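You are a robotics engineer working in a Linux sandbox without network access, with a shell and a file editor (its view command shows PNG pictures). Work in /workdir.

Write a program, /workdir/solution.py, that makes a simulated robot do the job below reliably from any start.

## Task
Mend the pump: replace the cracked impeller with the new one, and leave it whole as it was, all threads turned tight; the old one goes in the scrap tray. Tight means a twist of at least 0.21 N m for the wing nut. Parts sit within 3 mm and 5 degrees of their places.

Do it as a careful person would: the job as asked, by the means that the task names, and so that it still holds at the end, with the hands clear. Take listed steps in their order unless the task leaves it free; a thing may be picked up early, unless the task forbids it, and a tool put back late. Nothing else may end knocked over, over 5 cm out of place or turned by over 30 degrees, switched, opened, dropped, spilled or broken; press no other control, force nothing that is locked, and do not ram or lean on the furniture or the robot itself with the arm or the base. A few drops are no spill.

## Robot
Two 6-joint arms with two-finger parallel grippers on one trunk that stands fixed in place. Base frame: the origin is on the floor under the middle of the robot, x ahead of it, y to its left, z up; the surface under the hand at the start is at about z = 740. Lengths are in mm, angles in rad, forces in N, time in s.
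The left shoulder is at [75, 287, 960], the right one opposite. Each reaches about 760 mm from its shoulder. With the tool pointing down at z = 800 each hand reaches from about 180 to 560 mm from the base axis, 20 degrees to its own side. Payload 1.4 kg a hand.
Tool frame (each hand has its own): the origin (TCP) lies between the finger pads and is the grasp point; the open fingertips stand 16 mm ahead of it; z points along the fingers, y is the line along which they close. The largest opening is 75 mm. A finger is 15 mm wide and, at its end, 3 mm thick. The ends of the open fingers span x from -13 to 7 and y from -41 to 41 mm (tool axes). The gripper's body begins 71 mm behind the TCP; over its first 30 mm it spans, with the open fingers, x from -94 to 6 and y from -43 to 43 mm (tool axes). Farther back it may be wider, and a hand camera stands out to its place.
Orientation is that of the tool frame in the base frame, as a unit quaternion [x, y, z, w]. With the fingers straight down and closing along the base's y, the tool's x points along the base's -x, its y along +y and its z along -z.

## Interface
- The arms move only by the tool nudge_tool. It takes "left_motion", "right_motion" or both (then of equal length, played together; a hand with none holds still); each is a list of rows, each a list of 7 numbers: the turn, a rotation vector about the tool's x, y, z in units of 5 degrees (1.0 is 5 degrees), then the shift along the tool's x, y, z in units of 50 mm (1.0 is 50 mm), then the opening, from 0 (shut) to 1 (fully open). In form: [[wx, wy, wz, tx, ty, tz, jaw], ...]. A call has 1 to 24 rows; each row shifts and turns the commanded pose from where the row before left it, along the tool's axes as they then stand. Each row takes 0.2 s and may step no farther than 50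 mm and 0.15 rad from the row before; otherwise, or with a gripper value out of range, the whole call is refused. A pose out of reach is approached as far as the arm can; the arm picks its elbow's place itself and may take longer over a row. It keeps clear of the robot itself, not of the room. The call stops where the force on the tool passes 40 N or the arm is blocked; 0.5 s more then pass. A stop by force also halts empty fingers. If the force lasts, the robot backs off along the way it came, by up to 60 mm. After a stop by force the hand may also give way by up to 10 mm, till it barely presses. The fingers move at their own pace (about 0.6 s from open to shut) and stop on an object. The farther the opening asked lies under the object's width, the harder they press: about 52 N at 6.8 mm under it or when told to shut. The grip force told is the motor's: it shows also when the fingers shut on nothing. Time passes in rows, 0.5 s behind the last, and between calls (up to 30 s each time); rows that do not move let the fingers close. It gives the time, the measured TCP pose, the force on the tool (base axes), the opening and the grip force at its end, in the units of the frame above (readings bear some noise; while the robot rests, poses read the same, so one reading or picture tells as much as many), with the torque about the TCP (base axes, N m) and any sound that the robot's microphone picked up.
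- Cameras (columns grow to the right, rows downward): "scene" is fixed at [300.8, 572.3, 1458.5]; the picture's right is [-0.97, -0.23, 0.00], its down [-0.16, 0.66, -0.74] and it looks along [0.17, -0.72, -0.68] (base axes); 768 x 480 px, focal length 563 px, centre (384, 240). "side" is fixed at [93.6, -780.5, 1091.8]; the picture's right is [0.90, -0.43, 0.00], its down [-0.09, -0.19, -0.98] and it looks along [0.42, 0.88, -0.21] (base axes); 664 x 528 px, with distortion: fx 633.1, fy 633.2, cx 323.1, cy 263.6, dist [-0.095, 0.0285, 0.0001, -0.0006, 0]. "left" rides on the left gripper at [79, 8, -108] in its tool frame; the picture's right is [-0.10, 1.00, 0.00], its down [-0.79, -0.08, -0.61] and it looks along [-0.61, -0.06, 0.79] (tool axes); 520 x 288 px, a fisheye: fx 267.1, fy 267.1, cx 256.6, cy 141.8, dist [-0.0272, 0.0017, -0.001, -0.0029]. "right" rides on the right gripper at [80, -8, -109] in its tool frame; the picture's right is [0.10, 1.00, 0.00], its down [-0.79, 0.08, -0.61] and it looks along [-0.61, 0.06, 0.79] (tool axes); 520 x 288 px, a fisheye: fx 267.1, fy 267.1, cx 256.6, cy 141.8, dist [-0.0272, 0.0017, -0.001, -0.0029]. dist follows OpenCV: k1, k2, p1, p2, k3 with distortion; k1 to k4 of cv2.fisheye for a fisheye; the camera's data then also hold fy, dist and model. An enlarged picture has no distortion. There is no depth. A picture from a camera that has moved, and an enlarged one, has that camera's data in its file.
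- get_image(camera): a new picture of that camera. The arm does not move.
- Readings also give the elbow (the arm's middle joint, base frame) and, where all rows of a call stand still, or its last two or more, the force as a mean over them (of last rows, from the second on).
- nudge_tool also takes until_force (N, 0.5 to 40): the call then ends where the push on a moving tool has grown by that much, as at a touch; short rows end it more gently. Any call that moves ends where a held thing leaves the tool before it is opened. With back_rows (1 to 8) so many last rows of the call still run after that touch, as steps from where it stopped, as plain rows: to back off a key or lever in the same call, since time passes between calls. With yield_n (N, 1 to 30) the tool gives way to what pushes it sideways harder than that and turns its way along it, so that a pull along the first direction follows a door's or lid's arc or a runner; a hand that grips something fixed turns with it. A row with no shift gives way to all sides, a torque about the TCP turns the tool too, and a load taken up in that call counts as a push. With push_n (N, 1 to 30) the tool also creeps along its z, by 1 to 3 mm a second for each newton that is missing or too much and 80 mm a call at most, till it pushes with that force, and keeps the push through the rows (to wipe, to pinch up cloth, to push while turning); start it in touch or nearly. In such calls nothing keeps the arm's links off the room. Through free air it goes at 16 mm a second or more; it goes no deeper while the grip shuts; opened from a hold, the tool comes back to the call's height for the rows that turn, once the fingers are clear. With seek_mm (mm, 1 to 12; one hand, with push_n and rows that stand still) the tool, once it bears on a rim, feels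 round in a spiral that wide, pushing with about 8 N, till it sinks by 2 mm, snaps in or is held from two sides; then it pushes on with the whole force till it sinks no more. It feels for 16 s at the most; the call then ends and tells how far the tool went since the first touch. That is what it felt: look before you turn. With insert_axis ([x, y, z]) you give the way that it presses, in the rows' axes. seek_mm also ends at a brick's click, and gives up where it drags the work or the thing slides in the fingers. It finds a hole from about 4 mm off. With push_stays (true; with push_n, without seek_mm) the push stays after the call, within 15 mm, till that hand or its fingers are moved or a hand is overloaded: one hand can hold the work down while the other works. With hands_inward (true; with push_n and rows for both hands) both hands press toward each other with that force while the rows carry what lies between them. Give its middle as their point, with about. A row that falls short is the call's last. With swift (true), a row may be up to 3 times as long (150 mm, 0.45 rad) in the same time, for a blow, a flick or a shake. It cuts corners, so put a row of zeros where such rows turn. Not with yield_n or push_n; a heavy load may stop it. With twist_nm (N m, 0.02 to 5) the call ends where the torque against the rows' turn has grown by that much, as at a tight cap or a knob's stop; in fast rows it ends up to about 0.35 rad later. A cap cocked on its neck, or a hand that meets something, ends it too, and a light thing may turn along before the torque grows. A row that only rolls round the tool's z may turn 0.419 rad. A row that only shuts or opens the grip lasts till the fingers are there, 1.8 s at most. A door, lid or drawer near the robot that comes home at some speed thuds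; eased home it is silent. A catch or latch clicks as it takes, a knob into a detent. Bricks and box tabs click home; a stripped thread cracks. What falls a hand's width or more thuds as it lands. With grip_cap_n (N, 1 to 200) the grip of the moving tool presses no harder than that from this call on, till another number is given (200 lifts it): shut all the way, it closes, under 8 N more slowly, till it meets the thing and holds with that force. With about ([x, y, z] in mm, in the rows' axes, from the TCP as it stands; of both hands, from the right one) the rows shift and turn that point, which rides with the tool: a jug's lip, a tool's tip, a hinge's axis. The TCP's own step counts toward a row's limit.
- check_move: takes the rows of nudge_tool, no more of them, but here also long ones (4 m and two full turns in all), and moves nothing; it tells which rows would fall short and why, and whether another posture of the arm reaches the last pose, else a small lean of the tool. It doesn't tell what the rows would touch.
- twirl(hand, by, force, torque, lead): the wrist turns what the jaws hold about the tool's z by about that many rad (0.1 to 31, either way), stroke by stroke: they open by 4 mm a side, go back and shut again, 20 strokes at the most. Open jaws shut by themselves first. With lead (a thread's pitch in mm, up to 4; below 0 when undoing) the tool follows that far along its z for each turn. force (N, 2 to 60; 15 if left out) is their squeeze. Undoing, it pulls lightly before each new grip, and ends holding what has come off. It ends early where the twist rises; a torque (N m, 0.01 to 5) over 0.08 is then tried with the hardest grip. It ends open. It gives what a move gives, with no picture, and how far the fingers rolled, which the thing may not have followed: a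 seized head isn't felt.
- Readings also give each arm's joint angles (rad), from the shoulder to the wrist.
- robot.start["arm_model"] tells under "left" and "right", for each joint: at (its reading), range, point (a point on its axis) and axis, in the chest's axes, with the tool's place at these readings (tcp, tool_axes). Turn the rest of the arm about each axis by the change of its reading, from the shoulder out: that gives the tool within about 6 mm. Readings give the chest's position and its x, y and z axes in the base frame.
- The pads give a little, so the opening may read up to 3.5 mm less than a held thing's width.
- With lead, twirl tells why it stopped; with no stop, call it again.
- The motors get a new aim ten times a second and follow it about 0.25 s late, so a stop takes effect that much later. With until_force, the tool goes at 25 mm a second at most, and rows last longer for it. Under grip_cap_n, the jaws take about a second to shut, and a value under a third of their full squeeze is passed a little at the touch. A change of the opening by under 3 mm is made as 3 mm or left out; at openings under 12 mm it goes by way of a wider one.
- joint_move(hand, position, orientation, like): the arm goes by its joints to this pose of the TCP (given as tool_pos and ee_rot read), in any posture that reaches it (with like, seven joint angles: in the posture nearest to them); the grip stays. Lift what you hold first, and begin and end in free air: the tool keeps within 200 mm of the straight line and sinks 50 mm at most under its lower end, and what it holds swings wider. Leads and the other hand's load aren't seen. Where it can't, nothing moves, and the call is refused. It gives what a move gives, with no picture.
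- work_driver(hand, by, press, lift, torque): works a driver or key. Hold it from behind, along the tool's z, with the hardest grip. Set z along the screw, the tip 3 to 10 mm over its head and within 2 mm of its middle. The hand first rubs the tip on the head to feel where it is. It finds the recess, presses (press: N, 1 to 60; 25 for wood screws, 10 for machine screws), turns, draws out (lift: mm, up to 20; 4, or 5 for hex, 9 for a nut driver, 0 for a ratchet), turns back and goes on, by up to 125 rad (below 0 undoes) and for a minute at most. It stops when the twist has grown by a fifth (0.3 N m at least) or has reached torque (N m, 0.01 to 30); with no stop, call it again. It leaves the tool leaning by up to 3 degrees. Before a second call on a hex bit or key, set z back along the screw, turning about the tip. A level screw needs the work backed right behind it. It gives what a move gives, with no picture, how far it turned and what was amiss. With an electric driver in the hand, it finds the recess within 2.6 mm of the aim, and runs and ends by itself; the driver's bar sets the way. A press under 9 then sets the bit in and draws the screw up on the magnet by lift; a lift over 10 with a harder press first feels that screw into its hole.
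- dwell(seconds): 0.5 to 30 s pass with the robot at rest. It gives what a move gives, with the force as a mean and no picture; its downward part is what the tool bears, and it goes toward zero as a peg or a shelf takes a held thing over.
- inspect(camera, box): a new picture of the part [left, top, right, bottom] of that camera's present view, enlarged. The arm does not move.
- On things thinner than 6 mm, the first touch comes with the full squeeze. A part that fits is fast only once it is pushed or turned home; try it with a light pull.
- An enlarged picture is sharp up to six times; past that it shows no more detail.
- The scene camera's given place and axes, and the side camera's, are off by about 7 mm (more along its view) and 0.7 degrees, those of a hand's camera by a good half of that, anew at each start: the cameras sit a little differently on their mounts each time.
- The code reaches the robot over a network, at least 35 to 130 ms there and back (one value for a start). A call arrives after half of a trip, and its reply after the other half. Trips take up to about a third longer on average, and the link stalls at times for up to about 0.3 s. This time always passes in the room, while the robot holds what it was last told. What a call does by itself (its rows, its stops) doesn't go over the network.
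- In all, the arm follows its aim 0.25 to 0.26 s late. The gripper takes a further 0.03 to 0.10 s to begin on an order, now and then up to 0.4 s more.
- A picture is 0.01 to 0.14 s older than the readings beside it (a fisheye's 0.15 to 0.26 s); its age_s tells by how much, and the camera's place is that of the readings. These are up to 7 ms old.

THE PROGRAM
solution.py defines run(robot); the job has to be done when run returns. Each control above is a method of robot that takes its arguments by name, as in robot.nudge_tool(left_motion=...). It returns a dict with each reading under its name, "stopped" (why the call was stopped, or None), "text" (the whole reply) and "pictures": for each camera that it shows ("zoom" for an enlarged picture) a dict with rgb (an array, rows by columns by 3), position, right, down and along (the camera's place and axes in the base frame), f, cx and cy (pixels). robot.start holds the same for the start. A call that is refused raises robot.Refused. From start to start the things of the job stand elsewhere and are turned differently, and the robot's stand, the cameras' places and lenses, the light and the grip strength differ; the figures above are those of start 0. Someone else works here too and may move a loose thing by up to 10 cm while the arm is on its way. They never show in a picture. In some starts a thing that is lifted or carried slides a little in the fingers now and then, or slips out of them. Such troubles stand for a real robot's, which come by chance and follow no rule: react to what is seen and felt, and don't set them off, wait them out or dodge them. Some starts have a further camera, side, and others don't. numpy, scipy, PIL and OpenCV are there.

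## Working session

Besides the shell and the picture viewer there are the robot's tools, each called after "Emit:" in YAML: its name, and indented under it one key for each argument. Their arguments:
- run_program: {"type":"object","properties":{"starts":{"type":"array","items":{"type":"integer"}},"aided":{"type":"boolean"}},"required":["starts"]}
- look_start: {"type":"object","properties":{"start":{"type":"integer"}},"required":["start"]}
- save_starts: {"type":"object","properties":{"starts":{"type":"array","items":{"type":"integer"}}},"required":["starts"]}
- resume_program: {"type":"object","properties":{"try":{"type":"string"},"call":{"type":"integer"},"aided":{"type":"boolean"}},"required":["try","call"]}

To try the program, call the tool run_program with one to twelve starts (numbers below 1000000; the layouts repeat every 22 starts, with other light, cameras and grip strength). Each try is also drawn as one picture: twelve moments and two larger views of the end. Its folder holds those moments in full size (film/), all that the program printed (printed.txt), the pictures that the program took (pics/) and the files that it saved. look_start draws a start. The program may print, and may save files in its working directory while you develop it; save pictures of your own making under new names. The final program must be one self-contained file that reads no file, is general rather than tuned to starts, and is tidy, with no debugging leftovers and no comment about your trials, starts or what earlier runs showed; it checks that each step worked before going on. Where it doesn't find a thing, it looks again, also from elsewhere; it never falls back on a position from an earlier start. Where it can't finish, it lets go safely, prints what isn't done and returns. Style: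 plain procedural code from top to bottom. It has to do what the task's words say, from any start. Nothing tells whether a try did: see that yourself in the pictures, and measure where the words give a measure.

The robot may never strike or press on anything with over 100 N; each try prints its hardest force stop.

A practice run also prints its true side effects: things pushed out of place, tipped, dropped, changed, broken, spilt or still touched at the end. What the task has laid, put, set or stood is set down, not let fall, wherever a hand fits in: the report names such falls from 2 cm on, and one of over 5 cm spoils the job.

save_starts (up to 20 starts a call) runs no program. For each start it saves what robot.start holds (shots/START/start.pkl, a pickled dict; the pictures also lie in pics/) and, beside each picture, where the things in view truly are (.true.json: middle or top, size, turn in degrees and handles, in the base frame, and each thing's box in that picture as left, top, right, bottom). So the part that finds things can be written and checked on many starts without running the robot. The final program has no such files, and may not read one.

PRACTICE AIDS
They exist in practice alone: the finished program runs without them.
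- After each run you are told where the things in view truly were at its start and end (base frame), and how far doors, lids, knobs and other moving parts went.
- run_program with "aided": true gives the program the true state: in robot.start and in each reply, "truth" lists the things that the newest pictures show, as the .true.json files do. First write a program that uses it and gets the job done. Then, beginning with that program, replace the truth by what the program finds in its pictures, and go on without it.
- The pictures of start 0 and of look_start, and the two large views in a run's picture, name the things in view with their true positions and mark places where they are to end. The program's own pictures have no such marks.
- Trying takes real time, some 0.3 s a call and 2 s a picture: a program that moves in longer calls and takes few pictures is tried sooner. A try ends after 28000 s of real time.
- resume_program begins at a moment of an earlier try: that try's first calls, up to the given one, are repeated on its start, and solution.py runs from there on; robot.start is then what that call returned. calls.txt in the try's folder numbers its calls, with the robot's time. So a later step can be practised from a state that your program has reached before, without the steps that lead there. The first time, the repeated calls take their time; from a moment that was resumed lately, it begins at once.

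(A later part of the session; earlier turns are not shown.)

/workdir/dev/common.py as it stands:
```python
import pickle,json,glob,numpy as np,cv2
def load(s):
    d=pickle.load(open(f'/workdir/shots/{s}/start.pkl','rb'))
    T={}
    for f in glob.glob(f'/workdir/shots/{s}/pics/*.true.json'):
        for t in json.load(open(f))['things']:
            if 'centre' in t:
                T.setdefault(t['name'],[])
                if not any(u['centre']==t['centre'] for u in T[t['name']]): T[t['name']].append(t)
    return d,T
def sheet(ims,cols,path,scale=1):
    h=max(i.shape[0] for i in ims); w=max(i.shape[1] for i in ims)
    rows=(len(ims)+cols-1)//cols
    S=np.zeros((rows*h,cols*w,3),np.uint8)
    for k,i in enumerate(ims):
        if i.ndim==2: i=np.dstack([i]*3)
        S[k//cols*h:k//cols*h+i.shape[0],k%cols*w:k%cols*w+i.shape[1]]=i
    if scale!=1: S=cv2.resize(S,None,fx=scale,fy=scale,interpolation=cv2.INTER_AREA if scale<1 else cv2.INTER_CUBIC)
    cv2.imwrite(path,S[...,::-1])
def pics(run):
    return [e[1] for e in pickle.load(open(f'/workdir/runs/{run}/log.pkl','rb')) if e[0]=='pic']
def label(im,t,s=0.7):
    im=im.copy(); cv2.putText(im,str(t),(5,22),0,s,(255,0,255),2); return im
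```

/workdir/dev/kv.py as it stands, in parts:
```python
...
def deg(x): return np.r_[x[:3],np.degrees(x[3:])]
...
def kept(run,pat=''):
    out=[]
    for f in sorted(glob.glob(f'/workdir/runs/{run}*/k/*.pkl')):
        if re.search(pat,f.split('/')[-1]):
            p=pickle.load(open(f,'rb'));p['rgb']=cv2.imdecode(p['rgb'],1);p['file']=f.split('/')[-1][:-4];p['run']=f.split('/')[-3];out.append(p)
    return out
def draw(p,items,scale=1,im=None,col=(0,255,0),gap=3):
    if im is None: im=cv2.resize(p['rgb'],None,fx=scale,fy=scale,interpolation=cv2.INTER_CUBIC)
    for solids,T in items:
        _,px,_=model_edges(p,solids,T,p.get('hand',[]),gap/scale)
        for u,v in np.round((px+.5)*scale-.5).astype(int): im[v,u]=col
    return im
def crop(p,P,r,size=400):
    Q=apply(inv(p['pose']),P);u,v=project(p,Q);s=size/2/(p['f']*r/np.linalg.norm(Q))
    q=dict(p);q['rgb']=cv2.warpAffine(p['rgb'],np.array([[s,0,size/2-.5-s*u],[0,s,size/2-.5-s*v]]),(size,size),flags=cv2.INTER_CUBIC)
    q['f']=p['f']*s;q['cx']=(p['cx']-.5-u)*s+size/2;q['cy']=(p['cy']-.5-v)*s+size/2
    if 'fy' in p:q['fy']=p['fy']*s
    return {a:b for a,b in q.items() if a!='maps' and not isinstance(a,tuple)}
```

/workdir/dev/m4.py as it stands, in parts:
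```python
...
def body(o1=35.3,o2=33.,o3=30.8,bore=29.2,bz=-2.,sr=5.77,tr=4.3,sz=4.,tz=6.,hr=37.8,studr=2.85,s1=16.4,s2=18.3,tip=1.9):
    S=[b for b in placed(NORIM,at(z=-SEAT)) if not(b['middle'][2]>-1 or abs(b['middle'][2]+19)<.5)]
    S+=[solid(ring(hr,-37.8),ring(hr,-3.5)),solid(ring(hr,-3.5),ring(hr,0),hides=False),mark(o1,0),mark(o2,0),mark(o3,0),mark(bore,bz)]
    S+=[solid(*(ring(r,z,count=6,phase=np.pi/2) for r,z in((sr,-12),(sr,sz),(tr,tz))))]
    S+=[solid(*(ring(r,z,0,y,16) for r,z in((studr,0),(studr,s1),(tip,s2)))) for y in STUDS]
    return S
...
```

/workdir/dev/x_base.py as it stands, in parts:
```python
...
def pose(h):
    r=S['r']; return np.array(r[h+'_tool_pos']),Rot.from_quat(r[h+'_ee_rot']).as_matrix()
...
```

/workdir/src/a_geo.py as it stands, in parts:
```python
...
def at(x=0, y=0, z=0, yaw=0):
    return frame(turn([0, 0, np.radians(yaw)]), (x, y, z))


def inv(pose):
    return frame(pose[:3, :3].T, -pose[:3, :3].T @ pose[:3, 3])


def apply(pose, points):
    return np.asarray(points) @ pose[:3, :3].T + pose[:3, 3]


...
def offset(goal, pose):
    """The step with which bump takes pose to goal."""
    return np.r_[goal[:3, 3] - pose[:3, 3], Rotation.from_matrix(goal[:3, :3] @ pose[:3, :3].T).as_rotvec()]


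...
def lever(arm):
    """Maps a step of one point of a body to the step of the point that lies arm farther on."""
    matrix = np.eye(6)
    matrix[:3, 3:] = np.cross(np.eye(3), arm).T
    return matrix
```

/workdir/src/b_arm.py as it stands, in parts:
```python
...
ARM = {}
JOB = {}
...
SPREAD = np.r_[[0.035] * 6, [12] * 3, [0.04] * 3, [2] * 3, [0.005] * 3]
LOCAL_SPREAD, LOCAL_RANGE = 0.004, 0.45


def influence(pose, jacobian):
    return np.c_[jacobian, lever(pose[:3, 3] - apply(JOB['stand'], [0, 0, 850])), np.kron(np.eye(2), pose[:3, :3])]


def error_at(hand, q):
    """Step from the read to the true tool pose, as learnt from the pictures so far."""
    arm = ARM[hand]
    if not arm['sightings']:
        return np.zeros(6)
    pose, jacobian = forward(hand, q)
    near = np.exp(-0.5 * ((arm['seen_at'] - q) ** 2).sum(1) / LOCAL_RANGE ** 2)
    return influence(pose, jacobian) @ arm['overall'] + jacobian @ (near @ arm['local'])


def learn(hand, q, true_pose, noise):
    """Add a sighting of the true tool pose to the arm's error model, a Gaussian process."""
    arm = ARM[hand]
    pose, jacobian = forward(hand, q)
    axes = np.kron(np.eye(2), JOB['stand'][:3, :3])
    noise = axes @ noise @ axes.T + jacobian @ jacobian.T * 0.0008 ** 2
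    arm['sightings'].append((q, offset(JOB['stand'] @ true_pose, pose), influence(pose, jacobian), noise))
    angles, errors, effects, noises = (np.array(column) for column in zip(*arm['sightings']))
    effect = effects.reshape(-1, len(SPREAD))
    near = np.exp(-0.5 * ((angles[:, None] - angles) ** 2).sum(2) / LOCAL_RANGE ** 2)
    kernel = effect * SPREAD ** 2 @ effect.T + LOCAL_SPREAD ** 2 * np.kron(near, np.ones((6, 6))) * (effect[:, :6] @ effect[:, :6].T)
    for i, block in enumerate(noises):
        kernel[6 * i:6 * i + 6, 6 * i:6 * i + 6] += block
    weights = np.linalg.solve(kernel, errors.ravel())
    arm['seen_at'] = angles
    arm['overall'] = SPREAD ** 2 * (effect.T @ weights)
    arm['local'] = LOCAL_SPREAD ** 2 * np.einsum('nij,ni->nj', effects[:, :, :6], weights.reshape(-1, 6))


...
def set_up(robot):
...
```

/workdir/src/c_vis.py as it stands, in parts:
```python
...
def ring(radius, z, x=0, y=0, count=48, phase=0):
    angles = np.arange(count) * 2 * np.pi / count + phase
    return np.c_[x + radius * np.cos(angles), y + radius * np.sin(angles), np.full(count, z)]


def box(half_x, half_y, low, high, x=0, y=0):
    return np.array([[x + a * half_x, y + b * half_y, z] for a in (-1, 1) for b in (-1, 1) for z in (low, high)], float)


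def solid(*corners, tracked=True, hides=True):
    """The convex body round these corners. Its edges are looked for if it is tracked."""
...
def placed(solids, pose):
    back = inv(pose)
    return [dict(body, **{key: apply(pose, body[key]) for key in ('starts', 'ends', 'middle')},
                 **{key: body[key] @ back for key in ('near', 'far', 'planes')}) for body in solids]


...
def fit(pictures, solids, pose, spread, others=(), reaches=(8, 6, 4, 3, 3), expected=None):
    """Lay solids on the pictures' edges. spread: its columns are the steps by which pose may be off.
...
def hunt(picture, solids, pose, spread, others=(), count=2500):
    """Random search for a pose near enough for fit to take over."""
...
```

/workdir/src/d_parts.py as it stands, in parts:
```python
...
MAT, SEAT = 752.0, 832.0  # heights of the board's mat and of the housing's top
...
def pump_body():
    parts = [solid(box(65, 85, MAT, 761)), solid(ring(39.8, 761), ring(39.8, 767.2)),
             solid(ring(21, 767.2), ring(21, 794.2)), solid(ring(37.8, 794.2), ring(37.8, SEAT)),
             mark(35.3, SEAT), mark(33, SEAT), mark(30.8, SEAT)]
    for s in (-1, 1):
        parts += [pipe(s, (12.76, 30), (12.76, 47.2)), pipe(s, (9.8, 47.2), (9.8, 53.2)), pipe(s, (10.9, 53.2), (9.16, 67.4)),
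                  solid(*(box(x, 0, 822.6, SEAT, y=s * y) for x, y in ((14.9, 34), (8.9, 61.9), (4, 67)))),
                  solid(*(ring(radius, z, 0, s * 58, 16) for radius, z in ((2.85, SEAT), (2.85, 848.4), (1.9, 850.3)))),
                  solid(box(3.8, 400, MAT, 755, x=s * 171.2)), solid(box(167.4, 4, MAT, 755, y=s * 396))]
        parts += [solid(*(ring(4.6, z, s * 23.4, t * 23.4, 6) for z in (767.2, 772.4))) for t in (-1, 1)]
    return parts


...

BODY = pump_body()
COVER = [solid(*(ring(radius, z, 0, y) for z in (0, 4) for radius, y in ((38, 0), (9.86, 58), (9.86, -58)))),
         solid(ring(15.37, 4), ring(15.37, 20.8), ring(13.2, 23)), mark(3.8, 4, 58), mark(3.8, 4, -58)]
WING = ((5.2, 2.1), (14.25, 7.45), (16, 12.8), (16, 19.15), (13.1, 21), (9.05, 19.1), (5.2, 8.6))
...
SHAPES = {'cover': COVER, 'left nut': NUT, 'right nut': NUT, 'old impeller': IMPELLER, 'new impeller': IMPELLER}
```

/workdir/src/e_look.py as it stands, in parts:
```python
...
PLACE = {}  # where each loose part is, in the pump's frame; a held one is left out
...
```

View /workdir/v/a.png

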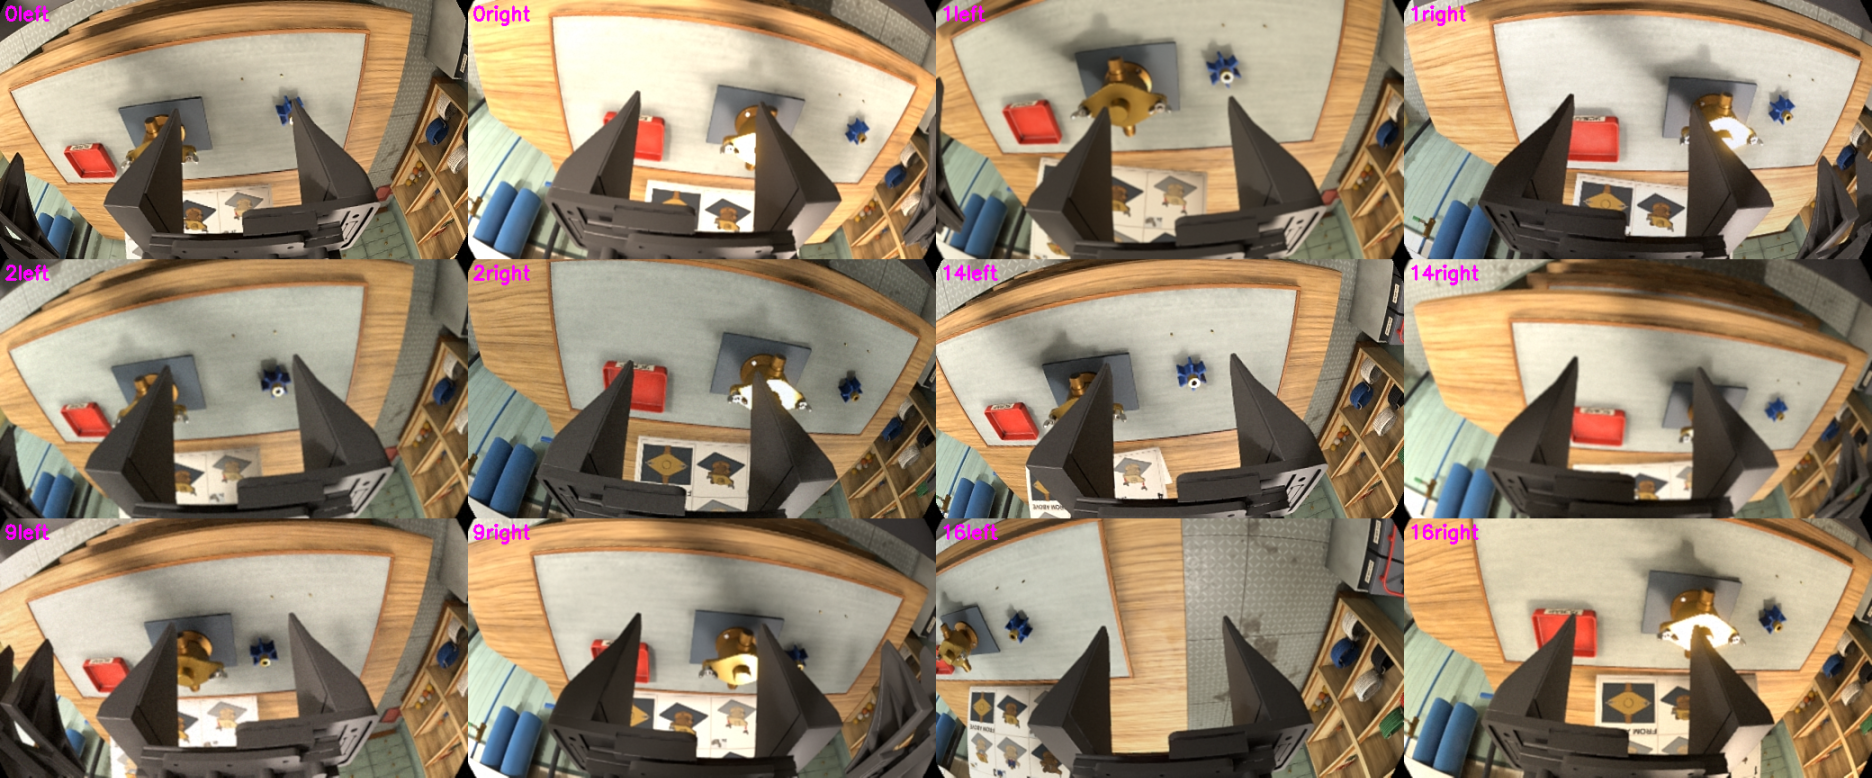

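```bash
cd /workdir && python3 - <<'E'
import re
def sub(path, a, b):
    s=open(path).read(); assert s.count(a)==1,(path,a,s.count(a)); open(path,'w').write(s.replace(a,b))
# error model: fixed pivot, play of the newest sighting
sub('src/b_arm.py',"LOCAL_SPREAD, LOCAL_RANGE = 0.004, 0.45\n","LOCAL_SPREAD, LOCAL_RANGE = 0.004, 0.45\nPLAY, PLAY_RANGE = 0.002, 0.25  # what holds for the newest sighting alone\n")
sub('src/b_arm.py',"lever(pose[:3, 3] - apply(JOB['stand'], [0, 0, 850]))","lever(pose[:3, 3] - [450, 0, 850])")
sub('src/b_arm.py',"    return influence(pose, jacobian) @ arm['overall'] + jacobian @ (near @ arm['local'])",
"    fresh = np.exp(-0.5 * ((arm['seen_at'][-1] - q) ** 2).sum() / PLAY_RANGE ** 2) * (PLAY / LOCAL_SPREAD) ** 2\n    return influence(pose, jacobian) @ arm['overall'] + jacobian @ (near @ arm['local'] + fresh * arm['local'][-1])")
sub('src/b_arm.py',"jacobian @ jacobian.T * 0.0008 ** 2","jacobian @ jacobian.T * PLAY ** 2")
sub('src/c_vis.py',"""    back = inv(pose)
    return [dict(body, **{key: apply(pose, body[key]) for key in ('starts', 'ends', 'middle')},
                 **{key: body[key] @ back for key in ('near', 'far', 'planes')}) for body in solids]""",
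"""    back = np.linalg.inv(pose)
    return [dict(body, **{key: apply(pose, body[key]) for key in ('starts', 'ends', 'middle')},
                 **{key: body[key] @ back for key in ('near', 'far', 'planes')}) for body in solids]""")
sub('src/d_parts.py',"""(1.9, 850.3)))),
                  solid(box(3.8, 400, MAT, 755, x=s * 171.2)), solid(box(167.4, 4, MAT, 755, y=s * 396))]""","(1.9, 850.3))))]")
sub('src/d_parts.py',"BODY = pump_body()\n","BODY = pump_body()\nSHAFT = [solid(*(ring(radius, z, count=6, phase=np.pi / 2) for radius, z in ((5.83, 826), (5.83, 834.3), (4.65, 836.2))))]\n")
E
cat > dev/t8.py <<'E'
from kv import *
from common import load
import time
d,T=load(0)
class R: start=d
set_up(R)
st=pickle.load(open('/workdir/runs/012_start0/cp_hover.pkl','rb'));ARM.update(st['ARM']);JOB.update(st['JOB'])
pivot=at(z=SEAT);S=np.diag([1,1,1,.005,.005,.005])
K=kept('012')
for a in K:
    if not a['file'].endswith('0'): continue
    b=[p for p in K if p['file']==a['file'][:-1]+'1'][0]
    PLACE.clear();PLACE.update(a['place'])
    others=[x for n,P in PLACE.items() for x in placed(SHAPES[n],P)]
    if a['holds']: others+=placed(SHAPES[a['holds']],a['pose']@inv(a['mount'])@a['grasp'])
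    shapes=placed(BODY+(SHAFT if int(a['file'][:4])>355 and int(a['file'][:4])<400 else []),inv(pivot))
    t=time.time();out=[]
    P=hunt(a,shapes,pivot,S*2.5,others,800);P,s,c=fit([a],shapes,P,S*6,others,(5,4,3),pivot);out+=[round(s,2),deg(offset(P,pivot))]
    P1,s,c=fit([a],shapes,pivot,S*6,others,(8,6,4,3),pivot);out+=[round(s,2),deg(offset(P1,P))[:3]]
    Q,s,c=fit([a,b],shapes,P,S*6,others,(8,6,4,3),pivot);out+=[round(s,2),deg(offset(Q,P))[:3],np.sqrt(np.diag(c))[:3]]
    print(a['file'],*out,round(time.time()-t,1))
E
cd dev && python3 t8.py
```

```text
0338_old0 0.81 [ 0.43 -1.17 -0.41  0.07 -0.52 -0.46] 0.8 [ 0. -0.  0.] 0.8 [-0.52 -0.19  0.74] [0.07 0.05 0.11] 0.3
0353_pulled0 0.8 [ 0.61  1.79  3.26  0.23 -0.83 -0.19] 0.49 [ 0.04 -0.99 -2.4 ] 0.74 [-0.62 -0.26  0.9 ] [0.06 0.05 0.1 ] 0.3
0358_out0 0.77 [ 0.14  0.13  0.56  0.05 -0.29 -0.41] 0.77 [ 0.02  0.01 -0.03] 0.78 [-0.9  -0.39  0.39] [0.07 0.05 0.15] 0.2
0363_overtray0 0.6 [-0.35 -1.03  0.88  0.61  0.19  0.75] 0.6 [-0.    0.02 -0.03] 0.6 [-0.02 -0.03  0.02] [0.58 1.33 1.06] 0.2
0370_intray0 0.63 [-0.38  0.12  0.18  0.31  0.16  0.76] 0.63 [ 0.02 -0.05  0.06] 0.63 [ 0.02 -0.07  0.08] [0.53 1.18 0.96] 0.2
0374_empty30_5_0 0.76 [ 2.12 -1.1   1.03  0.47  0.35  0.45] 0.55 [-2.12  0.55 -0.88] 0.77 [-0.34 -0.18  0.28] [0.04 0.03 0.1 ] 0.3
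0377_empty80_0_0 0.74 [ 1.74  0.52 -0.14 -0.71  0.27  0.51] 0.74 [-0.    0.01 -0.03] 0.75 [0.34 0.25 1.91] [0.02 0.03 0.09] 0.3
0380_empty-20_15_0 0.71 [ 0.87 -1.5  -0.12  0.2  -0.09  0.1 ] 0.7 [-0.    0.01  0.01] 0.66 [-0.96  1.24  0.88] [0.07 0.03 0.1 ] 0.3
0384_new0 0.57 [ 0.06 -3.52 -0.3   0.54 -0.14  0.14] 0.59 [-0.14  0.04  0.1 ] 0.59 [-0.14  0.02  0.08] [0.99 2.03 0.86] 0.2
0390_newup0 0.57 [-0.63  0.2   0.1  -0.24 -0.26 -0.17] 0.57 [ 0.47 -3.25 -0.77] 0.6 [ 0.29 -1.83 -0.34] [0.81 1.17 0.92] 0.2
0393_newover0 0.81 [-1.79 -0.24  2.17  0.08 -0.59  0.26] 0.81 [-0.  0.  0.] 0.75 [-0.65  0.57  1.2 ] [0.12 0.06 0.18] 0.3
0399_newhover0 0.84 [-1.85 -0.18  2.11  0.05 -0.46  0.28] 0.84 [0.   0.   0.03] 0.84 [-0.56  0.37  0.69] [0.1  0.06 0.14] 0.2
0408_in0 0.87 [-3.22 -0.03  1.03  0.06 -0.29  0.48] 0.73 [ 2.79 -0.27 -2.75] 0.82 [-0.51  0.42  0.59] [0.1  0.06 0.13] 0.2
0416_pressed0 0.87 [-5.3   1.28 -4.11  0.52  0.18  0.36] 0.39 [ 5.64 -1.28 -0.78] 0.83 [-0.54  0.26  0.67] [0.1  0.05 0.13] 0.2
0421_seated0 0.68 [-1.74  1.14 -0.4   0.08 -0.52  0.3 ] 0.5 [ 1.13 -0.89  0.93] 0.3 [-0.7   0.46  0.77] [0.21 0.11 0.27] 0.3
0425_cover0 0.5 [ 1.51  2.46 -0.78 -0.51  0.17  0.43] 0.51 [ 0.06  0.04 -0.05] 0.51 [ 0.11 -0.07  0.01] [1.15 1.42 0.81] 0.2
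0431_covup0 0.52 [ 1.01  1.38 -2.11 -0.26 -0.1   0.19] 0.52 [ 0.  0. -0.] 0.57 [ 0.18  0.27 -0.35] [0.94 1.06 1.16] 0.2
0434_covover0 0.75 [ 0.5   0.23 -0.93  0.23 -0.43 -0.12] 0.75 [ 0.01 -0.   -0.  ] 0.74 [-0.33 -0.03 -0.01] [0.15 0.11 0.37] 0.3
0440_covhover0 0.77 [ 0.22 -0.46 -1.11  0.11 -0.17 -0.09] 0.77 [-0.   -0.    0.01] 0.76 [-0.12  0.12  0.05] [0.14 0.1  0.33] 0.3
0451_covon0 0.63 [ 0.93 -0.6  -1.17  0.1  -0.15 -0.07] 0.64 [-0.02  0.01  0.01] 0.69 [ 0.02 -0.03  0.06] [0.24 0.31 0.53] 0.2
0456_covseated0 0.53 [ 0.07 -0.96 -0.01  0.37 -0.27 -0.27] 0.52 [ 0.01 -0.01 -0.  ] 0.59 [0.17 0.22 0.41] [0.15 0.23 0.36] 0.2
```

```bash
cd /workdir && sed -i 's/solid(ring(37.8, 794.2), ring(37.8, SEAT))/solid(ring(38, 794.2), ring(38, SEAT))/; s/mark(35.3, SEAT), mark(33, SEAT), mark(30.8, SEAT)/mark(35.5, SEAT), mark(33.25, SEAT), mark(31.1, SEAT)/; s/((2.85, SEAT), (2.85, 848.4), (1.9, 850.3))/((2.95, SEAT), (2.95, 848.4), (2, 850.3))/' src/d_parts.py && cd dev && python3 t8.py | awk '{print $1,$2,$(NF-9),$(NF-8),$(NF-7),$(NF-6),$(NF-5),$(NF-4)}' ; cat > v2.py <<'E'
from kv import *
from common import load
d,T=load(0)
class R: start=d
set_up(R)
pivot=at(z=SEAT);S=np.diag([1,1,1,.005,.005,.005]);ims=[]
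for a in kept('012','0377_.*0.pkl|0380.*0.pkl'):
    b=kept('012',a['file'][:-1]+'1')[0]
    shapes=placed(BODY+SHAFT,inv(pivot))
    P=hunt(a,shapes,pivot,S*2.5,[],800);P,s,c=fit([a],shapes,P,S*6,[],(5,4,3),pivot)
    ims+=[draw(crop(a,[0,0,825],45,600),[(shapes,P)]),draw(crop(b,[0,0,825],45,600),[(shapes,P)])]
sheet(ims,4,'/workdir/v/a.png',.8)
E
python3 v2.py
```

```text
0338_old0 0.79 0. -0.] 0.79 [-0.19 0.02 0.21]
0353_pulled0 0.77 -1.2 ] 0.78 [-0.21 -0. 0.33]
0358_out0 0.77 -0. 0.01] 0.78 [-0.71 -0.28 0.06]
0363_overtray0 0.62 0.01 -0.01] 0.63 [-0.03 -0.06 0.05]
0370_intray0 0.62 -0.09 0.09] 0.62 [-0.01 -0.01 0.01]
0374_empty30_5_0 0.78 0.24 0.52] 0.75 [-0.25 -0.1 0.06]
0377_empty80_0_0 0.74 0. -0.01] 0.77 [0.32 0.4 1.38]
0380_empty-20_15_0 0.69 -0.01] 0.7 [-0.84 1.19 0.71] [0.07
0384_new0 0.63 0.05 0.04] 0.62 [-0.02 0.05 0.05]
0390_newup0 0.59 0.01 0.04] 0.59 [-0.3 1.45 0.55]
0393_newover0 0.82 0.] 0.78 [-0.42 0.47 0.9 ]
0399_newhover0 0.85 -0. ] 0.81 [-0.23 0.24 0.28]
0408_in0 0.85 -0.01 -0.02] 0.82 [-0.29 0.33 0.38]
0416_pressed0 0.86 -1.09 -0.39] 0.84 [-0.29 0.17 0.42]
0421_seated0 0.69 1.76] 0.28 [-0.42 0.23 0.9 ]
0425_cover0 0.51 0.13] 0.51 [-0.07 -0.18 0.15] [1.11
0431_covup0 0.53 0.03] 0.58 [ 0.19 0.39 -0.21]
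0434_covover0 0.77 0. -0.01] 0.75 [-0.33 -0.03 -0.02]
0440_covhover0 0.8 -0. 0.01] 0.77 [-0.15 0.1 0.13]
0451_covon0 0.63 -0.01] 0.7 [ 0.04 -0.07 -0.04]
0456_covseated0 0.52 0. ] 0.58 [0.16 0.33 0.41]
```

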